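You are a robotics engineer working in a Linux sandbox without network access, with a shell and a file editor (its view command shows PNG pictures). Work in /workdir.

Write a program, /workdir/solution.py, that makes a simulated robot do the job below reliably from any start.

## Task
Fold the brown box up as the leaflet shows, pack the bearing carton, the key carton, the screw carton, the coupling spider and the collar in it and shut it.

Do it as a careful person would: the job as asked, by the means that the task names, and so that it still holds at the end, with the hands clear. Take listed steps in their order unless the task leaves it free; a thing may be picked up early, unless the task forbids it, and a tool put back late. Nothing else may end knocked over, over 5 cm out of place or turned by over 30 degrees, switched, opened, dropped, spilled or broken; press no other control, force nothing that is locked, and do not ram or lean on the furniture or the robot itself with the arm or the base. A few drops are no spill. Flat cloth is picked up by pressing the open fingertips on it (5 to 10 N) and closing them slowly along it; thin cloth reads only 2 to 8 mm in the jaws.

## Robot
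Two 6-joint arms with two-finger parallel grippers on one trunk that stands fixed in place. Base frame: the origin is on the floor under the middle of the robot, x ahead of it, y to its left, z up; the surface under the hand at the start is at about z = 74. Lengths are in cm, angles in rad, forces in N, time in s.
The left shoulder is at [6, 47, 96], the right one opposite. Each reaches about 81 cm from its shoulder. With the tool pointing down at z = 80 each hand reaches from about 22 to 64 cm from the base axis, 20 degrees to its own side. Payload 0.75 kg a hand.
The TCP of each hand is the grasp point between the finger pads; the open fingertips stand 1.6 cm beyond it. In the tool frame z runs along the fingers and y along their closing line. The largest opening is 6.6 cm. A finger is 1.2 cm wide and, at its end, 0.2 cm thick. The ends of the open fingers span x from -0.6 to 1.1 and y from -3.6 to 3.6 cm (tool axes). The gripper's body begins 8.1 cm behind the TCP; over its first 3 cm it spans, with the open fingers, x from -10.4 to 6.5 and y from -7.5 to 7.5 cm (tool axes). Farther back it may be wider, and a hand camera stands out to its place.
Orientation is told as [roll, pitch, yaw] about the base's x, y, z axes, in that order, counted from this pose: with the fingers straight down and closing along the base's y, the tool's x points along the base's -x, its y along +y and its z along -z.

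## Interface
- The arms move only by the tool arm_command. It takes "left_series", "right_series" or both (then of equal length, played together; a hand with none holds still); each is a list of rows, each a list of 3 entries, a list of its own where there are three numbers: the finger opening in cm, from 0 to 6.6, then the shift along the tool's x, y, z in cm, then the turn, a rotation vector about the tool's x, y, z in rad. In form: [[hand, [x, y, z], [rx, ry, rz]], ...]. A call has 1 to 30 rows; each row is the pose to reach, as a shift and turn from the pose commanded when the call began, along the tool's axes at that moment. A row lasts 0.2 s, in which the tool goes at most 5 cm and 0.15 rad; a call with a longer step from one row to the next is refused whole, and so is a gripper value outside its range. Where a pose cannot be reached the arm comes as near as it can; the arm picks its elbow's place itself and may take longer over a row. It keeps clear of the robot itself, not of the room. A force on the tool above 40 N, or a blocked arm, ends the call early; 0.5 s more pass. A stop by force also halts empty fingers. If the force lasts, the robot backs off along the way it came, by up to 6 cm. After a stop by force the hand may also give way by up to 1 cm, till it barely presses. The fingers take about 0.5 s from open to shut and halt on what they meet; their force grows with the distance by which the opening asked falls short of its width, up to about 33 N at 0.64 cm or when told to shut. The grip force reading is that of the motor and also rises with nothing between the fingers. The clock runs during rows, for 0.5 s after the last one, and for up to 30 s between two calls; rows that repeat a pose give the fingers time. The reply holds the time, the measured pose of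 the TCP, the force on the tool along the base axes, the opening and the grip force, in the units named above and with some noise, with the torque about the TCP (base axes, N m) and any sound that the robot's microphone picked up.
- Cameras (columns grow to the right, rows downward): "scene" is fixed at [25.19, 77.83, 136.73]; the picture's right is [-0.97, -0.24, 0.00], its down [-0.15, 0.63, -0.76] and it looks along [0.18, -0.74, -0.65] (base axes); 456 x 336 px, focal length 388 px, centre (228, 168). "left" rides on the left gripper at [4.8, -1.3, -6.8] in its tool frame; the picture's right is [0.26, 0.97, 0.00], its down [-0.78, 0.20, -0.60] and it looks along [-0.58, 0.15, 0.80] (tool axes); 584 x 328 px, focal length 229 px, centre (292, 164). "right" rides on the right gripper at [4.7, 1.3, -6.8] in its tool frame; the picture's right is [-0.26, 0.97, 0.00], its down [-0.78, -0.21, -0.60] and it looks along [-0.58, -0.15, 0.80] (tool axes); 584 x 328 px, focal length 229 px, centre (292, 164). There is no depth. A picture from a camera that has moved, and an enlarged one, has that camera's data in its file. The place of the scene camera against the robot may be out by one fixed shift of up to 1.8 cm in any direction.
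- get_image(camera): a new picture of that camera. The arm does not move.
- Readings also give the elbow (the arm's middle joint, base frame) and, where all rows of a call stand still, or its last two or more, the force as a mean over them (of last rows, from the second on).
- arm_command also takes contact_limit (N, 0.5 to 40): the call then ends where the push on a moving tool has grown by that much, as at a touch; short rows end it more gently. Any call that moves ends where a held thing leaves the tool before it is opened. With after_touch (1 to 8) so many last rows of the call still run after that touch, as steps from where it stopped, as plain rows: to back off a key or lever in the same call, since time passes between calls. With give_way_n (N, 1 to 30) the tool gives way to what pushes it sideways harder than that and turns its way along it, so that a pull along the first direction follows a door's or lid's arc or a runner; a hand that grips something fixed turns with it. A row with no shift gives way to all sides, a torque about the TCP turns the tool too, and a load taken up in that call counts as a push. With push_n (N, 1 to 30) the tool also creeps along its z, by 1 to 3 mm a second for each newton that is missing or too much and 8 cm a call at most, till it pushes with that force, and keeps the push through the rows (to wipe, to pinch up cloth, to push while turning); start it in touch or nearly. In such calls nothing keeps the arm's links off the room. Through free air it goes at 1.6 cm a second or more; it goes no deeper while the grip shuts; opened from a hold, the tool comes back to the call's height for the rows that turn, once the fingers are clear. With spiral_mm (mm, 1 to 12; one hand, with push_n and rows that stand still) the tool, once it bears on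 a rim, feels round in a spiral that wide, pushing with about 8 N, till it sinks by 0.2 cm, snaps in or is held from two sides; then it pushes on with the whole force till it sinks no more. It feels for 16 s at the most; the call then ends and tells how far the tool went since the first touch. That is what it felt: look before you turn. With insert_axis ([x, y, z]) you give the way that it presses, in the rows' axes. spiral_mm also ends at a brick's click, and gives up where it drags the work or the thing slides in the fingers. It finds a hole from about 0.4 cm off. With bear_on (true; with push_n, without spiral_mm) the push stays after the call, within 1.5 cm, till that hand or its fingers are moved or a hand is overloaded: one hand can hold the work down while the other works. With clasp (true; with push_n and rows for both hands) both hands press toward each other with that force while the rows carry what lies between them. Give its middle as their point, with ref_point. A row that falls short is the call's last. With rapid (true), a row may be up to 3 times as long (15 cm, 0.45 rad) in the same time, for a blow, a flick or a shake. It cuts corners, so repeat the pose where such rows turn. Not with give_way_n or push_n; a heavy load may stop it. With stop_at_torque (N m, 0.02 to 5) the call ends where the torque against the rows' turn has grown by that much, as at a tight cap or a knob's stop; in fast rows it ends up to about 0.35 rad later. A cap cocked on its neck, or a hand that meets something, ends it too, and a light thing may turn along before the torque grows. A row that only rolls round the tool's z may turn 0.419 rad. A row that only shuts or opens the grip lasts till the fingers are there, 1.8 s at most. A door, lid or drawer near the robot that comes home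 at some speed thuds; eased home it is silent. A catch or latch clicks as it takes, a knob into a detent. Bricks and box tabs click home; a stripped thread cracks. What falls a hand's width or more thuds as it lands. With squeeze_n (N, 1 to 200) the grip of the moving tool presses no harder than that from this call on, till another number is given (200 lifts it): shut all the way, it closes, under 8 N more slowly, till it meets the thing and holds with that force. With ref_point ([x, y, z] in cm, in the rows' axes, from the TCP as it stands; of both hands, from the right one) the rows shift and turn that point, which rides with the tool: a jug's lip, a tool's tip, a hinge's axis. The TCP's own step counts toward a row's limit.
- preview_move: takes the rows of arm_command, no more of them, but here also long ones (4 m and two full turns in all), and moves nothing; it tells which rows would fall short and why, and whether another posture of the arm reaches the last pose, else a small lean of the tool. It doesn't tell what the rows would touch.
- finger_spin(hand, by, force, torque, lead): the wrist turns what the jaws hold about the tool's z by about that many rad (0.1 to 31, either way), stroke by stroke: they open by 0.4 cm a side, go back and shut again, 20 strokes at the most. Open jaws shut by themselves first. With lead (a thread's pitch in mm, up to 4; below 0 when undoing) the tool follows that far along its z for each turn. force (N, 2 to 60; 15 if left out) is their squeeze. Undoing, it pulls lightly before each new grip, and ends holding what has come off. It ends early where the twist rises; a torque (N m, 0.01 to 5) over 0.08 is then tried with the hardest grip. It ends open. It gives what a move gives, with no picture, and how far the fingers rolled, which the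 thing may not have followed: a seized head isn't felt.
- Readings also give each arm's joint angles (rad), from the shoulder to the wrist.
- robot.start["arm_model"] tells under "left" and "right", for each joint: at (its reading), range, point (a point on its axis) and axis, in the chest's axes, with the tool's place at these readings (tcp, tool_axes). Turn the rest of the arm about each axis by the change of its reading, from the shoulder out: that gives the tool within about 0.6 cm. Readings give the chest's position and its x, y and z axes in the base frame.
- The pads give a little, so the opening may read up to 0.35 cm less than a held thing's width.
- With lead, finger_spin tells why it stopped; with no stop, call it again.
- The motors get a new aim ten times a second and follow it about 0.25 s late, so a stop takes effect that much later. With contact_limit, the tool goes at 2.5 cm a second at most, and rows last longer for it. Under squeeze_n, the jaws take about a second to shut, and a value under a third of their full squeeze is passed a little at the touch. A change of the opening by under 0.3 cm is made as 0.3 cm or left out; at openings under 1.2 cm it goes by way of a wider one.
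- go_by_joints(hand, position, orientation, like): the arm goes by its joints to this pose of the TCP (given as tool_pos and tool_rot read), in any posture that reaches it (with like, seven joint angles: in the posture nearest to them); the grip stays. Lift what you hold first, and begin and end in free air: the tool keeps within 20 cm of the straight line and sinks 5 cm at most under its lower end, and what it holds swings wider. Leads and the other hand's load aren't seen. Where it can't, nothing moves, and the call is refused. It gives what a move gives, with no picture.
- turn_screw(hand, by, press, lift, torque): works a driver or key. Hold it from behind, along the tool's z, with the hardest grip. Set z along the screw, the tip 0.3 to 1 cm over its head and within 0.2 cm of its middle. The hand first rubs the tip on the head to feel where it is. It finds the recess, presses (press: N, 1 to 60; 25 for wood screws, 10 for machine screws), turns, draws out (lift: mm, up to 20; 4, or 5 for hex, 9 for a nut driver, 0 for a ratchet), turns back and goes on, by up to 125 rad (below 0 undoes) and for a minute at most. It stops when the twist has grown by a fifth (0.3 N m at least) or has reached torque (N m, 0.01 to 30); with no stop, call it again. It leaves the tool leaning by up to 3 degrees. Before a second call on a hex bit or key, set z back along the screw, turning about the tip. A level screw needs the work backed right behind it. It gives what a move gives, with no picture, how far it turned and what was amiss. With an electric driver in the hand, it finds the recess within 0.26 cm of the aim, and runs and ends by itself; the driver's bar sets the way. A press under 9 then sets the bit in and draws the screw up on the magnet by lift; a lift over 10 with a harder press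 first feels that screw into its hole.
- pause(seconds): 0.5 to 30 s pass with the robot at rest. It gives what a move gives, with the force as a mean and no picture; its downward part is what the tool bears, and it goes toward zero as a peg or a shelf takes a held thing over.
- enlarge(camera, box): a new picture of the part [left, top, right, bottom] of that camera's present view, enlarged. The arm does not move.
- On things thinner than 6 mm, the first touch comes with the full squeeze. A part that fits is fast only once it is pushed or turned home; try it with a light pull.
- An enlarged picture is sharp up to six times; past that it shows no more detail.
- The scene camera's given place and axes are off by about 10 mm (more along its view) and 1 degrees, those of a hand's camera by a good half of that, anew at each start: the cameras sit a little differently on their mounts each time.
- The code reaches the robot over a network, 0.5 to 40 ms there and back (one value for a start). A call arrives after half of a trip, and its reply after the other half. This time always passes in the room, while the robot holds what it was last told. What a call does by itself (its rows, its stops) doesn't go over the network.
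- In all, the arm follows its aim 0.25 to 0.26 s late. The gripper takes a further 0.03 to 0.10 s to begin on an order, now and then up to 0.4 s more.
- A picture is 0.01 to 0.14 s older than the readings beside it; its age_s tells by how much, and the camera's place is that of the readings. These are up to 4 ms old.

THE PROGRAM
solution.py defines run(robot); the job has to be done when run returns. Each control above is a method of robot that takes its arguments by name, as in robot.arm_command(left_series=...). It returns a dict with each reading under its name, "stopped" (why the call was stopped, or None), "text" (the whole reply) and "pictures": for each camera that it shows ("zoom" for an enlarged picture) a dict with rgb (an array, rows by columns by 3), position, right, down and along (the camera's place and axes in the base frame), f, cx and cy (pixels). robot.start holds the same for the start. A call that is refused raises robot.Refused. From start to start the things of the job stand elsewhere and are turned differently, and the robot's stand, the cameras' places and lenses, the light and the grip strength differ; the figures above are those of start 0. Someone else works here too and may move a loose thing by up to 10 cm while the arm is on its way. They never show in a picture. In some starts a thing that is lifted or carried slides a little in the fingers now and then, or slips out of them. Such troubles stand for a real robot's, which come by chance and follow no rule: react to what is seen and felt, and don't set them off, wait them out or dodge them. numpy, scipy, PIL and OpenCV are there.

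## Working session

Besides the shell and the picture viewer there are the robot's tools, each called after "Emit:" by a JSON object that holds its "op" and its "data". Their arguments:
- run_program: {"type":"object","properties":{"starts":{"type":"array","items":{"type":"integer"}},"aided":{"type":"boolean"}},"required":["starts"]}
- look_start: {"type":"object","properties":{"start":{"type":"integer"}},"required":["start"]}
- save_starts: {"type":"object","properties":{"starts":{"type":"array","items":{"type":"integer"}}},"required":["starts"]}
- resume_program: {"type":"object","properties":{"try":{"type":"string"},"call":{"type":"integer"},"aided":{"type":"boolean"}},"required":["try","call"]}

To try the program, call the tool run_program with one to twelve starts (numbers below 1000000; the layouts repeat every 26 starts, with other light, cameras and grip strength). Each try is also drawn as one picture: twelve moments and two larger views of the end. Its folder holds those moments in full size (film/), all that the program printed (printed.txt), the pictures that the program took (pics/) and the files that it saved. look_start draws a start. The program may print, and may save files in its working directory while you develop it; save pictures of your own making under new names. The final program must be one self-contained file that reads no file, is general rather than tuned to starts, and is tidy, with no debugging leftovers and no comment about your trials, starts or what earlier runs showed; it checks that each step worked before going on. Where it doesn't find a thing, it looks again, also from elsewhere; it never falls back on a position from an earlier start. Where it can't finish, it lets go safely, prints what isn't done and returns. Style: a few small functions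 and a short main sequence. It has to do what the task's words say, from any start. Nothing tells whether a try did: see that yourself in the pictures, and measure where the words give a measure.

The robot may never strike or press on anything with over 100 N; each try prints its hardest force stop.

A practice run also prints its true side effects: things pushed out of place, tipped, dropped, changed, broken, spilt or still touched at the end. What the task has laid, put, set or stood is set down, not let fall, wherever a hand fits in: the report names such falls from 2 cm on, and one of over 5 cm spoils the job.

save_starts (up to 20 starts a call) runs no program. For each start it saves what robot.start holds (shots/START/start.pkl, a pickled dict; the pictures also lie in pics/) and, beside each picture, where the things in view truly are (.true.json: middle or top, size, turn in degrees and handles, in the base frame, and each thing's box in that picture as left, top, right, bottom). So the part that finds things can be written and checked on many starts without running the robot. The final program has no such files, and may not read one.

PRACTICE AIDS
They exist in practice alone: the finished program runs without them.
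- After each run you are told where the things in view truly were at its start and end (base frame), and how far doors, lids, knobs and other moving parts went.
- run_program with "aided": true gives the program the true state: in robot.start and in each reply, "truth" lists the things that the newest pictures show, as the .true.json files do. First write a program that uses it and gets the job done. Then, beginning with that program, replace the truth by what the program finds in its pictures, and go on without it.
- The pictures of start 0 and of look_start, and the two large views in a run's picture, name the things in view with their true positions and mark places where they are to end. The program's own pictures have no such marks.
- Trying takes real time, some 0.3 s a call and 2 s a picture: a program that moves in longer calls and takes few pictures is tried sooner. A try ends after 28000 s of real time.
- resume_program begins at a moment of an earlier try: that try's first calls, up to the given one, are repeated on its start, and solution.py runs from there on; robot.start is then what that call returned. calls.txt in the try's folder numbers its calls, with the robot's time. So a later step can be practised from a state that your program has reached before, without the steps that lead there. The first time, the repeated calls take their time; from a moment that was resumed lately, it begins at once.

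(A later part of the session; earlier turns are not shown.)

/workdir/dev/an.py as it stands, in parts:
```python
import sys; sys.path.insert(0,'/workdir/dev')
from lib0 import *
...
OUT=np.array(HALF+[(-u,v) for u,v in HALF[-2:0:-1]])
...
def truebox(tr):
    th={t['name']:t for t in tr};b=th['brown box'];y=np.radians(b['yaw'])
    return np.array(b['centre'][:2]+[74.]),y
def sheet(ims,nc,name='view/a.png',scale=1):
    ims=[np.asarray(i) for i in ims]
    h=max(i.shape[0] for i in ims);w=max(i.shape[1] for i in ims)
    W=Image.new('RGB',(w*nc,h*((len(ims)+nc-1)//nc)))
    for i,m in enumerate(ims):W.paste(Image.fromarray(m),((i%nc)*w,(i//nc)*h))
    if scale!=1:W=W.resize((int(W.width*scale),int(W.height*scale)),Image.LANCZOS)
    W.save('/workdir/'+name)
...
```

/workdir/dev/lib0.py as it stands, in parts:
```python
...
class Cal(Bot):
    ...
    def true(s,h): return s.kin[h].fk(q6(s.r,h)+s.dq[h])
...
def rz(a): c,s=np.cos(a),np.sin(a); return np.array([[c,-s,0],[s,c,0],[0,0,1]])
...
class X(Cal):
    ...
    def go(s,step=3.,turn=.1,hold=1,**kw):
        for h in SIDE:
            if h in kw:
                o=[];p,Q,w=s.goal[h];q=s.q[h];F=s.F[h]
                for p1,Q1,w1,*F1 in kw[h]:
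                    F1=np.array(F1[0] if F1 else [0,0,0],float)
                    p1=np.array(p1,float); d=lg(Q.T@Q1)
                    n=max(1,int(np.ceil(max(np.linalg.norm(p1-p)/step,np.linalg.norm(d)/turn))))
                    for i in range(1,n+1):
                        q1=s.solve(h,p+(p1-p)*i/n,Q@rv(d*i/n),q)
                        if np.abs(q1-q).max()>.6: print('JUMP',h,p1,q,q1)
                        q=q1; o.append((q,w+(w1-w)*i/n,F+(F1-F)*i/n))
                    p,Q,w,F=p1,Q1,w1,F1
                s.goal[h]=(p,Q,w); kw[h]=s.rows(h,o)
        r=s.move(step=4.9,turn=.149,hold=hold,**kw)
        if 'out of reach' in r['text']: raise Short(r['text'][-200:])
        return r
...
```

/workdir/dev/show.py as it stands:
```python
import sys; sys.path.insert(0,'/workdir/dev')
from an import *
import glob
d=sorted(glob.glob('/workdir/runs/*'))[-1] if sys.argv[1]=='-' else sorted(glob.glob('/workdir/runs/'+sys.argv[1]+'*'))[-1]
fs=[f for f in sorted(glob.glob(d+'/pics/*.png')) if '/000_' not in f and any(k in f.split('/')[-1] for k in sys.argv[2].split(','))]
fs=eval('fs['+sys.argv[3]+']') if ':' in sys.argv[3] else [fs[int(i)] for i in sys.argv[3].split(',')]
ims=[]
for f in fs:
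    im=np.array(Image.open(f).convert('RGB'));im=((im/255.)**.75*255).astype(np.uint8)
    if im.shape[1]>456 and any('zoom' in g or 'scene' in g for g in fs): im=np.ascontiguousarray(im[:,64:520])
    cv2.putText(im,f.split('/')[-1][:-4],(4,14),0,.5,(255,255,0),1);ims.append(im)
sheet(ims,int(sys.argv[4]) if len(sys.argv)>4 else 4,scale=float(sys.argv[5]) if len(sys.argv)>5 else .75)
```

```bash
cd /workdir; cat $(ls -d runs/* | tail -1)/out.txt;python dev/show.py - zoom 0:6 3 1
```

```text
right lid wing 0 14 25 -0.02
grip e -0.1 -0.2 0.1 Fz 22.4 w 5.91 12.2 34.8 0.3
s1 12 e -0.1 -0.1 0.1 Fz 21.9 w 5.85 13.2 34.8 13.3
s1 15 e -0.1 -0.2 0.1 Fz 22.8 w 5.85 13.3 34.8 16.1
s1 18 e -0.0 -0.2 0.1 Fz 24.1 w 5.80 11.9 34.8 18.9
s1 21 e 0.0 -0.2 0.1 Fz 22.2 w 5.77 14.1 34.8 22.6
s1 25 e 0.0 -0.2 0.2 Fz 20.2 w 5.71 13.2 34.8 26.6
s1 35 e -0.7 -0.2 -0.3 Fz 21.5 w 3.70 0.1 34.9 9.1
open e -0.1 -0.2 0.2 Fz 1.6 w 6.61 0.1 34.6 9.1
s2 81 e 0.5 -0.6 0.5 Fz 21.7 w 4.68 2.8 34.6 75.1
open e 0.0 -0.3 0.3 Fz 1.1 w 6.61 0.2 34.2 36.7
s2 138 e 0.5 -0.8 0.6 Fz 21.1 w 1.18 0.0 34.2 153.5
open e 0.0 -0.3 0.3 Fz 2.3 w 6.58 0.1 33.7 80.3
down e 0.1 0.1 0.1 Fz 17.6 w 6.38 0.1 33.5 83.4
s3 e 0.4 -0.2 0.3 Fz 16.7 w 4.45 0.1 33.6 116.2
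s3 135 e 0.2 -0.3 0.3 Fz -3.3 w 5.12 0.2 32.7 89.8
s3 150 e 0.0 -0.3 0.3 Fz 1.1 w 5.12 0.0 32.6 77.2
s3 165 e 0.3 -0.3 0.4 Fz 2.2 w 5.12 0.0 32.6 77.2
s3 180 e 0.2 -0.1 0.3 Fz 1.8 w 5.12 0.1 32.6 77.2
press e -0.1 0.0 -0.2 Fz 9.4 w 5.10 0.1 32.6 77.3
up e -0.1 -0.3 0.3 Fz -1.1 w 6.61 0.1 32.5 77.3
 l[6.8 22.7 7.3] e[-0.1 -0.3 0.3] F[-3.0 1.1 -1.1] r[-2.1 -16.2 23.7] e[0.6 -0.7 -0.1] F[-0.4 0.4 -0.2] ([32.5, 2.0, 74.2], 9.0, 0) {'right lid wing': 77.3}
  ! stopped in row 5 (left hand): the force on the tool passed its limit at 59 N (the readings are from after the stop); the commanded pose is now the measured one ['stops so far: 1, the hardest at 59 N', 'stopped in row 5 (left hand): the force on the tool passed its limit at 59 N (the readings are from after the stop); the commanded pose is now the measured one']
  ! stopped in row 3 (left hand): the force on the tool passed its limit at 46 N (the readings are from after the stop); the commanded pose is now the measured one ['stops so far: 2, the hardest at 59 N', 'stopped in row 3 (left hand): the force on the tool passed its limit at 46 N (the readings are from after the stop); the commanded pose is now the measured one']
  ! stopped in row 3 (left hand): the force on the tool passed its limit at 47 N (the readings are from after the stop); the commanded pose is now the measured one ['stops so far: 3, the hardest at 59 N', 'stopped in row 3 (left hand): the force on the tool passed its limit at 47 N (the readings are from after the stop); the commanded pose is now the measured one']
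  ! stopped in row 3 (left hand): the force on the tool passed its limit at 46 N (the readings are from after the stop); the commanded pose is now the measured one ['stops so far: 4, the hardest at 59 N', 'stopped in row 3 (left hand): the force on the tool passed its limit at 46 N (the readings are from after the stop); the commanded pose is now the measured one']
  ! stopped in row 3 (left hand): the force on the tool passed its limit at 46 N (the readings are from after the stop); the commanded pose is now the measured one ['stops so far: 5, the hardest at 59 N', 'stopped in row 3 (left hand): the force on the tool passed its limit at 46 N (the readings are from after the stop); the commanded pose is now the measured one']
  ! stopped in row 2 (left hand): the force on the tool passed its limit at 47 N (the readings are from after the stop); the commanded pose is now the measured one ['stops so far: 6, the hardest at 59 N', 'stopped in row 2 (left hand): the force on the tool passed its limit at 47 N (the readings are from after the stop); the commanded pose is now the measured one']
  ! stopped in row 2 (left hand): the force on the tool passed its limit at 49 N (the readings are from after the stop); the commanded pose is now the measured one ['stops so far: 7, the hardest at 59 N', 'stopped in row 2 (left hand): the force on the tool passed its limit at 49 N (the readings are from after the stop); the commanded pose is now the measured one']
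  ! stopped in row 2 (left hand): the force on the tool passed its limit at 52 N (the readings are from after the stop); the commanded pose is now the measured one ['stops so far: 8, the hardest at 59 N', 'stopped in row 2 (left hand): the force on the tool passed its limit at 52 N (the readings are from after the stop); the commanded pose is now the measured one']
  ! stopped in row 2 (left hand): the force on the tool passed its limit at 47 N (the readings are from after the stop); the commanded pose is now the measured one ['stops so far: 9, the hardest at 59 N', 'stopped in row 2 (left hand): the force on the tool passed its limit at 47 N (the readings are from after the stop); the commanded pose is now the measured one']
  ! stopped in row 2 (left hand): the force on the tool passed its limit at 62 N (the readings are from after the stop); the commanded pose is now the measured one ['stops so far: 10, the hardest at 62 N', 'stopped in row 2 (left hand): the force on the tool passed its limit at 62 N (the readings are from after the stop); the commanded pose is now the measured one']
  ! stopped in row 2 (left hand): the force on the tool passed its limit at 48 N (the readings are from after the stop); the commanded pose is now the measured one ['stops so far: 11, the hardest at 62 N', 'stopped in row 2 (left hand): the force on the tool passed its limit at 48 N (the readings are from after the stop); the commanded pose is now the measured one']
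  ! stopped in row 2 (left hand): the force on the tool passed its limit at 46 N (the readings are from after the stop); the commanded pose is now the measured one ['stops so far: 12, the hardest at 62 N', 'stopped in row 2 (left hand): the force on the tool passed its limit at 46 N (the readings are from after the stop); the commanded pose is now the measured one']
lid flap 12 12 25 0.46
  ! stopped in row 3 (left hand): the force on the tool passed its limit at 46 N (the readings are from after the stop); the commanded pose is now the measured one ['stops so far: 13, the hardest at 62 N', 'stopped in row 3 (left hand): the force on the tool passed its limit at 46 N (the readings are from after the stop); the commanded pose is now the measured one']
grip e 1.6 -0.3 2.4 Fz 7.2 w 6.58 0.0 32.5 0.4
  ! stopped in row 3 (left hand): the force on the tool passed its limit at 47 N (the readings are from after the stop); the commanded pose is now the measured one ['stops so far: 14, the hardest at 62 N', 'stopped in row 3 (left hand): the force on the tool passed its limit at 47 N (the readings are from after the stop); the commanded pose is now the measured one']
s1 12 e 1.7 -0.1 2.1 Fz 7.5 w 5.77 0.1 32.5 0.4
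  ! stopped in row 2 (left hand): the force on the tool passed its limit at 47 N (the readings are from after the stop); the commanded pose is now the measured one ['stops so far: 15, the hardest at 62 N', 'stopped in row 2 (left hand): the force on the tool passed its limit at 47 N (the readings are from after the stop); the commanded pose is now the measured one']
  ! None ['stops so far: 15, the hardest at 62 N']
open e 0.2 -0.2 0.0 Fz -1.9 w 6.58 0.0 32.5 0.4
  ! None ['stops so far: 15, the hardest at 62 N']
  ! stopped in row 5 (left hand): the force on the tool passed its limit at 60 N (the readings are from after the stop); the commanded pose is now the measured one ['stops so far: 16, the hardest at 62 N', 'stopped in row 5 (left hand): the force on the tool passed its limit at 60 N (the readings are from after the stop); the commanded pose is now the measured one']
  ! stopped in row 2 (left hand): the force on the tool passed its limit at 50 N (the readings are from after the stop); the commanded pose is now the measured one ['stops so far: 17, the hardest at 62 N', 'stopped in row 2 (left hand): the force on the tool passed its limit at 50 N (the readings are from after the stop); the commanded pose is now the measured one']
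  ! stopped in row 2 (left hand): the force on the tool passed its limit at 48 N (the readings are from after the stop); the commanded pose is now the measured one ['stops so far: 18, the hardest at 62 N', 'stopped in row 2 (left hand): the force on the tool passed its limit at 48 N (the readings are from after the stop); the commanded pose is now the measured one']
  ! stopped in row 2 (left hand): the force on the tool passed its limit at 47 N (the readings are from after the stop); the commanded pose is now the measured one ['stops so far: 19, the hardest at 62 N', 'stopped in row 2 (left hand): the force on the tool passed its limit at 47 N (the readings are from after the stop); the commanded pose is now the measured one']
  ! stopped in row 2 (left hand): the force on the tool passed its limit at 49 N (the readings are from after the stop); the commanded pose is now the measured one ['stops so far: 20, the hardest at 62 N', 'stopped in row 2 (left hand): the force on the tool passed its limit at 49 N (the readings are from after the stop); the commanded pose is now the measured one']
  ! stopped in row 2 (left hand): the force on the tool passed its limit at 48 N (the readings are from after the stop); the commanded pose is now the measured one ['stops so far: 21, the hardest at 62 N', 'stopped in row 2 (left hand): the force on the tool passed its limit at 48 N (the readings are from after the stop); the commanded pose is now the measured one']
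  ! stopped in row 2 (left hand): the force on the tool passed its limit at 59 N (the readings are from after the stop); the commanded pose is now the measured one ['stops so far: 22, the hardest at 62 N', 'stopped in row 2 (left hand): the force on the tool passed its limit at 59 N (the readings are from after the stop); the commanded pose is now the measured one']
  ! stopped in row 2 (left hand): the force on the tool passed its limit at 48 N (the readings are from after the stop); the commanded pose is now the measured one ['stops so far: 23, the hardest at 62 N', 'stopped in row 2 (left hand): the force on the tool passed its limit at 48 N (the readings are from after the stop); the commanded pose is now the measured one']
  ! stopped in row 2 (left hand): the force on the tool passed its limit at 46 N (the readings are from after the stop); the commanded pose is now the measured one ['stops so far: 24, the hardest at 62 N', 'stopped in row 2 (left hand): the force on the tool passed its limit at 46 N (the readings are from after the stop); the commanded pose is now the measured one']
  ! stopped in row 2 (left hand): the force on the tool passed its limit at 60 N (the readings are from after the stop); the commanded pose is now the measured one ['stops so far: 25, the hardest at 62 N', 'stopped in row 2 (left hand): the force on the tool passed its limit at 60 N (the readings are from after the stop); the commanded pose is now the measured one']
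  ! stopped in row 2 (left hand): the force on the tool passed its limit at 46 N (the readings are from after the stop); the commanded pose is now the measured one ['stops so far: 26, the hardest at 62 N', 'stopped in row 2 (left hand): the force on the tool passed its limit at 46 N (the readings are from after the stop); the commanded pose is now the measured one']
  ! stopped in row 2 (left hand): the force on the tool passed its limit at 47 N (the readings are from after the stop); the commanded pose is now the measured one ['stops so far: 27, the hardest at 62 N', 'stopped in row 2 (left hand): the force on the tool passed its limit at 47 N (the readings are from after the stop); the commanded pose is now the measured one']
lid flap 0 14 25 0.46
  ! stopped in row 3 (left hand): the force on the tool passed its limit at 46 N (the readings are from after the stop); the commanded pose is now the measured one ['stops so far: 28, the hardest at 62 N', 'stopped in row 3 (left hand): the force on the tool passed its limit at 46 N (the readings are from after the stop); the commanded pose is now the measured one']
grip e 0.5 -0.7 2.0 Fz 8.7 w 5.49 0.1 32.5 0.4
  ! stopped in row 3 (left hand): the force on the tool passed its limit at 48 N (the readings are from after the stop); the commanded pose is now the measured one ['stops so far: 29, the hardest at 62 N', 'stopped in row 3 (left hand): the force on the tool passed its limit at 48 N (the readings are from after the stop); the commanded pose is now the measured one']
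s1 12 e 0.6 -0.5 1.6 Fz 8.6 w 4.51 0.0 32.5 0.4
  ! stopped in row 2 (left hand): the force on the tool passed its limit at 47 N (the readings are from after the stop); the commanded pose is now the measured one ['stops so far: 30, the hardest at 62 N', 'stopped in row 2 (left hand): the force on the tool passed its limit at 47 N (the readings are from after the stop); the commanded pose is now the measured one']
  ! None ['stops so far: 30, the hardest at 62 N']
open e 0.1 -0.4 0.2 Fz -3.6 w 6.55 0.0 32.5 0.4
  ! None ['stops so far: 30, the hardest at 62 N']
  ! stopped in row 6 (left hand): the force on the tool passed its limit at 46 N (the readings are from after the stop); the commanded pose is now the measured one ['stops so far: 31, the hardest at 62 N', 'stopped in row 6 (left hand): the force on the tool passed its limit at 46 N (the readings are from after the stop); the commanded pose is now the measured one']
  ! stopped in row 2 (left hand): the force on the tool passed its limit at 48 N (the readings are from after the stop); the commanded pose is now the measured one ['stops so far: 32, the hardest at 62 N', 'stopped in row 2 (left hand): the force on the tool passed its limit at 48 N (the readings are from after the stop); the commanded pose is now the measured one']
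  ! stopped in row 2 (left hand): the force on the tool passed its limit at 46 N (the readings are from after the stop); the commanded pose is now the measured one ['stops so far: 33, the hardest at 62 N', 'stopped in row 2 (left hand): the force on the tool passed its limit at 46 N (the readings are from after the stop); the commanded pose is now the measured one']
  ! stopped in row 2 (left hand): the force on the tool passed its limit at 64 N (the readings are from after the stop); the commanded pose is now the measured one ['stops so far: 34, the hardest at 64 N', 'stopped in row 2 (left hand): the force on the tool passed its limit at 64 N (the readings are from after the stop); the commanded pose is now the measured one']
  ! stopped in row 2 (left hand): the force on the tool passed its limit at 51 N (the readings are from after the stop); the commanded pose is now the measured one ['stops so far: 35, the hardest at 64 N', 'stopped in row 2 (left hand): the force on the tool passed its limit at 51 N (the readings are from after the stop); the commanded pose is now the measured one']
  ! stopped in row 2 (left hand): the force on the tool passed its limit at 48 N (the readings are from after the stop); the commanded pose is now the measured one ['stops so far: 36, the hardest at 64 N', 'stopped in row 2 (left hand): the force on the tool passed its limit at 48 N (the readings are from after the stop); the commanded pose is now the measured one']
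  ! stopped in row 2 (left hand): the force on the tool passed its limit at 47 N (the readings are from after the stop); the commanded pose is now the measured one ['stops so far: 37, the hardest at 64 N', 'stopped in row 2 (left hand): the force on the tool passed its limit at 47 N (the readings are from after the stop); the commanded pose is now the measured one']
  ! stopped in row 2 (left hand): the force on the tool passed its limit at 61 N (the readings are from after the stop); the commanded pose is now the measured one ['stops so far: 38, the hardest at 64 N', 'stopped in row 2 (left hand): the force on the tool passed its limit at 61 N (the readings are from after the stop); the commanded pose is now the measured one']
  ! stopped in row 2 (left hand): the force on the tool passed its limit at 47 N (the readings are from after the stop); the commanded pose is now the measured one ['stops so far: 39, the hardest at 64 N', 'stopped in row 2 (left hand): the force on the tool passed its limit at 47 N (the readings are from after the stop); the commanded pose is now the measured one']
  ! stopped in row 2 (left hand): the force on the tool passed its limit at 49 N (the readings are from after the stop); the commanded pose is now the measured one ['stops so far: 40, the hardest at 64 N', 'stopped in row 2 (left hand): the force on the tool passed its limit at 49 N (the readings are from after the stop); the commanded pose is now the measured one']
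  ! stopped in row 2 (left hand): the force on the tool passed its limit at 55 N (the readings are from after the stop); the commanded pose is now the measured one ['stops so far: 41, the hardest at 64 N', 'stopped in row 2 (left hand): the force on the tool passed its limit at 55 N (the readings are from after the stop); the commanded pose is now the measured one']
  ! stopped in row 2 (left hand): the force on the tool passed its limit at 50 N (the readings are from after the stop); the commanded pose is now the measured one ['stops so far: 42, the hardest at 64 N', 'stopped in row 2 (left hand): the force on the tool passed its limit at 50 N (the readings are from after the stop); the commanded pose is now the measured one']
lid flap -12 9 22 0.46
  ! stopped in row 3 (left hand): the force on the tool passed its limit at 53 N (the readings are from after the stop); the commanded pose is now the measured one ['stops so far: 43, the hardest at 64 N', 'stopped in row 3 (left hand): the force on the tool passed its limit at 53 N (the readings are from after the stop); the commanded pose is now the measured one']
grip e -0.2 -0.4 1.4 Fz 7.2 w 5.96 0.1 32.5 0.4
  ! stopped in row 3 (left hand): the force on the tool passed its limit at 56 N (the readings are from after the stop); the commanded pose is now the measured one ['stops so far: 44, the hardest at 64 N', 'stopped in row 3 (left hand): the force on the tool passed its limit at 56 N (the readings are from after the stop); the commanded pose is now the measured one']
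s1 12 e 0.1 -0.5 1.1 Fz 8.9 w 5.26 0.1 32.5 0.4
  ! None ['stops so far: 44, the hardest at 64 N']
  ! None ['stops so far: 44, the hardest at 64 N']
open e -0.1 -0.1 0.0 Fz -2.8 w 6.58 0.0 32.9 0.2
```

```bash
cd /workdir; sed -i "s/        if 'out of reach' in r\['text'\]: raise Short(r\['text'\]\[-200:\])/        if r['stopped'] or 'out of reach' in r['text']: raise Short(r['text'][-200:])/" dev/lib0.py
cat > /tmp/map.py <<'E'
import sys; sys.path.insert(0,'/workdir/dev')
from an import *
import json,glob
ims=[];names={}
for n in range(26):
    th={}
    for f in glob.glob(f'/workdir/shots/{n}/pics/*.true.json'):
        for t in json.load(open(f))['things']: th[t['name']]=t
    im=np.full((150,270,3),255,np.uint8);S=2.1
    px=lambda p:np.round(np.c_[135-np.atleast_2d(p)[:,1]*S,175-np.atleast_2d(p)[:,0]*S]).astype(np.int32)
    cv2.line(im,tuple(px(np.array([18,70]))[0].tolist()),tuple(px(np.array([18,-70]))[0].tolist()),(0,0,0))
    cv2.line(im,(135,0),(135,150),(200,200,200))
    c,y=truebox(th.values());cv2.fillPoly(im,[px(OUT@rz(y)[:2,:2].T+c[:2])],(200,160,100))
    for k,t in th.items():
        if k.startswith('brown'):continue
        names.setdefault(k,[]).append((t.get('centre'),t.get('size')))
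        if 'size' not in t or 'centre' not in t: continue
        s=np.array(t['size'][:2])/2;P=np.array([[1,1],[1,-1],[-1,-1],[-1,1]])*s@rz(np.radians(t['yaw']))[:2,:2].T+t['centre'][:2]
        cv2.polylines(im,[px(P)],True,(0,0,255) if any(w in k for w in('carton','spider','collar')) else (255,0,0))
    cv2.putText(im,f'{n}: {c[0]:.0f},{c[1]:.0f},{np.degrees(y):.0f}',(150,14),0,.45,(0,0,0));cv2.rectangle(im,(0,0),(269,149),(0,0,0));ims.append(im)
sheet(ims,5)
for k,v in names.items(): print(k,len(v),v[0])
E
python /tmp/map.py
```

```text
bearing carton 26 ([54.1, 31.9, 74.9], [5.2, 5.2, 1.8])
key carton 26 ([57.5, 21.7, 74.9], [5.6, 3.6, 1.8])
screw carton 26 ([57.4, 11.8, 75.0], [5.0, 4.0, 2.0])
coupling spider 25 ([56.2, -9.9, 74.8], [4.4, 3.9, 1.6])
collar 26 ([60.3, 4.9, 74.8], [4.0, 4.0, 1.6])
yellow hex key 6 ([30.5, 51.5, 80.0], [7.2, 1.6, 10.8])
scrap tray 1 ([60.0, -64.0, 75.5], [10.0, 17.0, 3.0])
bush plate 1 ([35.0, 75.5, 75.9], [17.4, 10.4, 3.7])
spacer sleeve 1 ([42.5, 62.0, 76.1], [2.2, 2.2, 4.2])
star knob 1 ([35.0, 60.0, 75.1], [3.6, 3.1, 2.3])
centre locator 1 ([45.5, 74.5, 75.3], [2.4, 2.4, 2.7])
small drill bush 1 ([44.9, 41.0, 75.7], [1.8, 1.8, 2.2])
key block 1 ([30.5, 41.5, 76.1], [6.0, 6.0, 4.2])
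```

View /workdir/view/a.png

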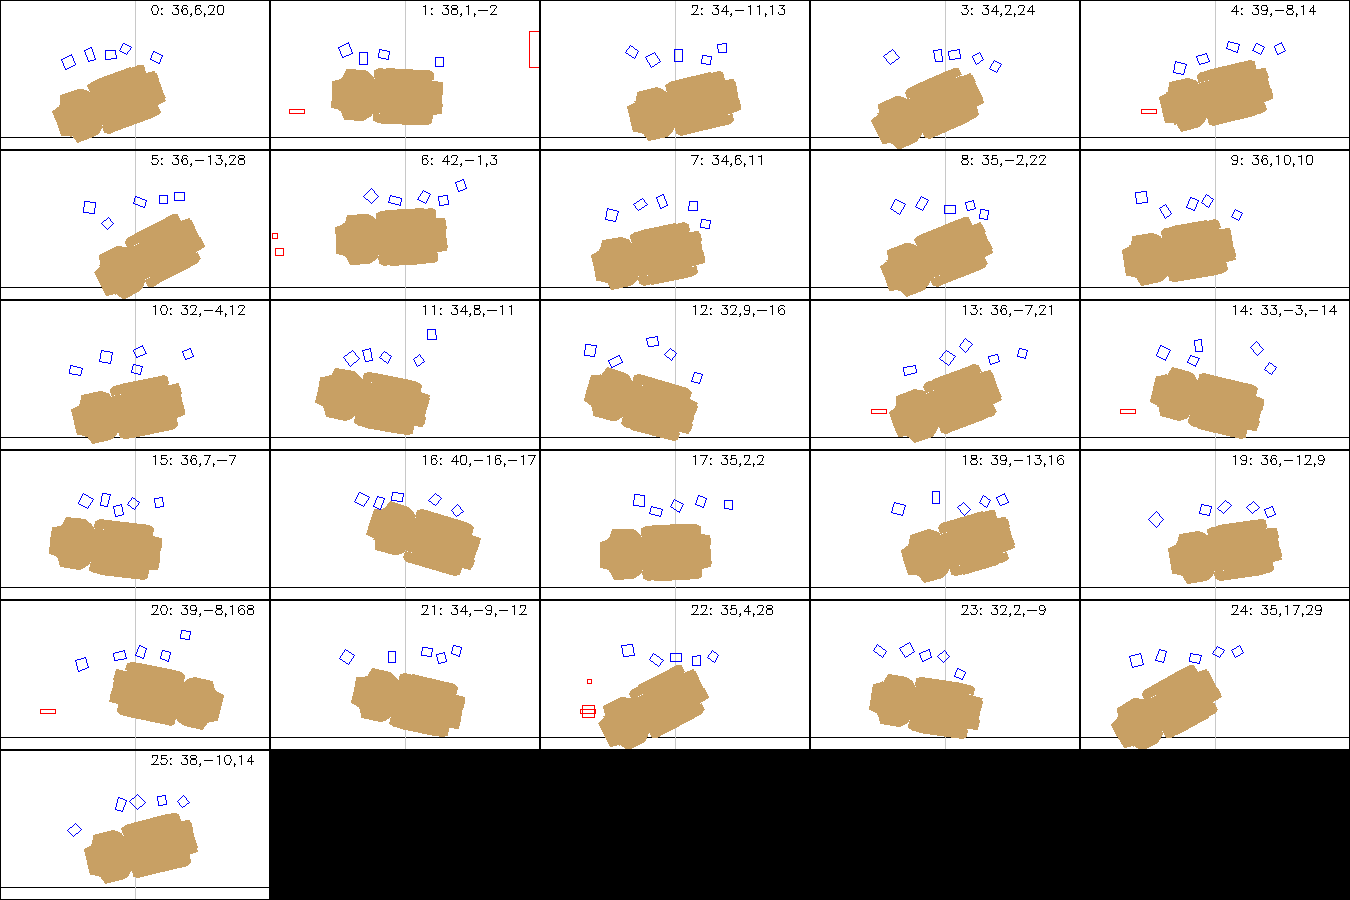

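```bash
cd /workdir; python - <<'E'
import sys; sys.path.insert(0,'/workdir/dev')
from an import *
import glob
ims=[np.array(Image.open(glob.glob(f'shots/{n}/pics/*scene.png')[0]).convert('RGB')) for n in (1,4,9,13,16,20,22,24,25)]
sheet(ims,3)
E
```

```text
(no output)
```

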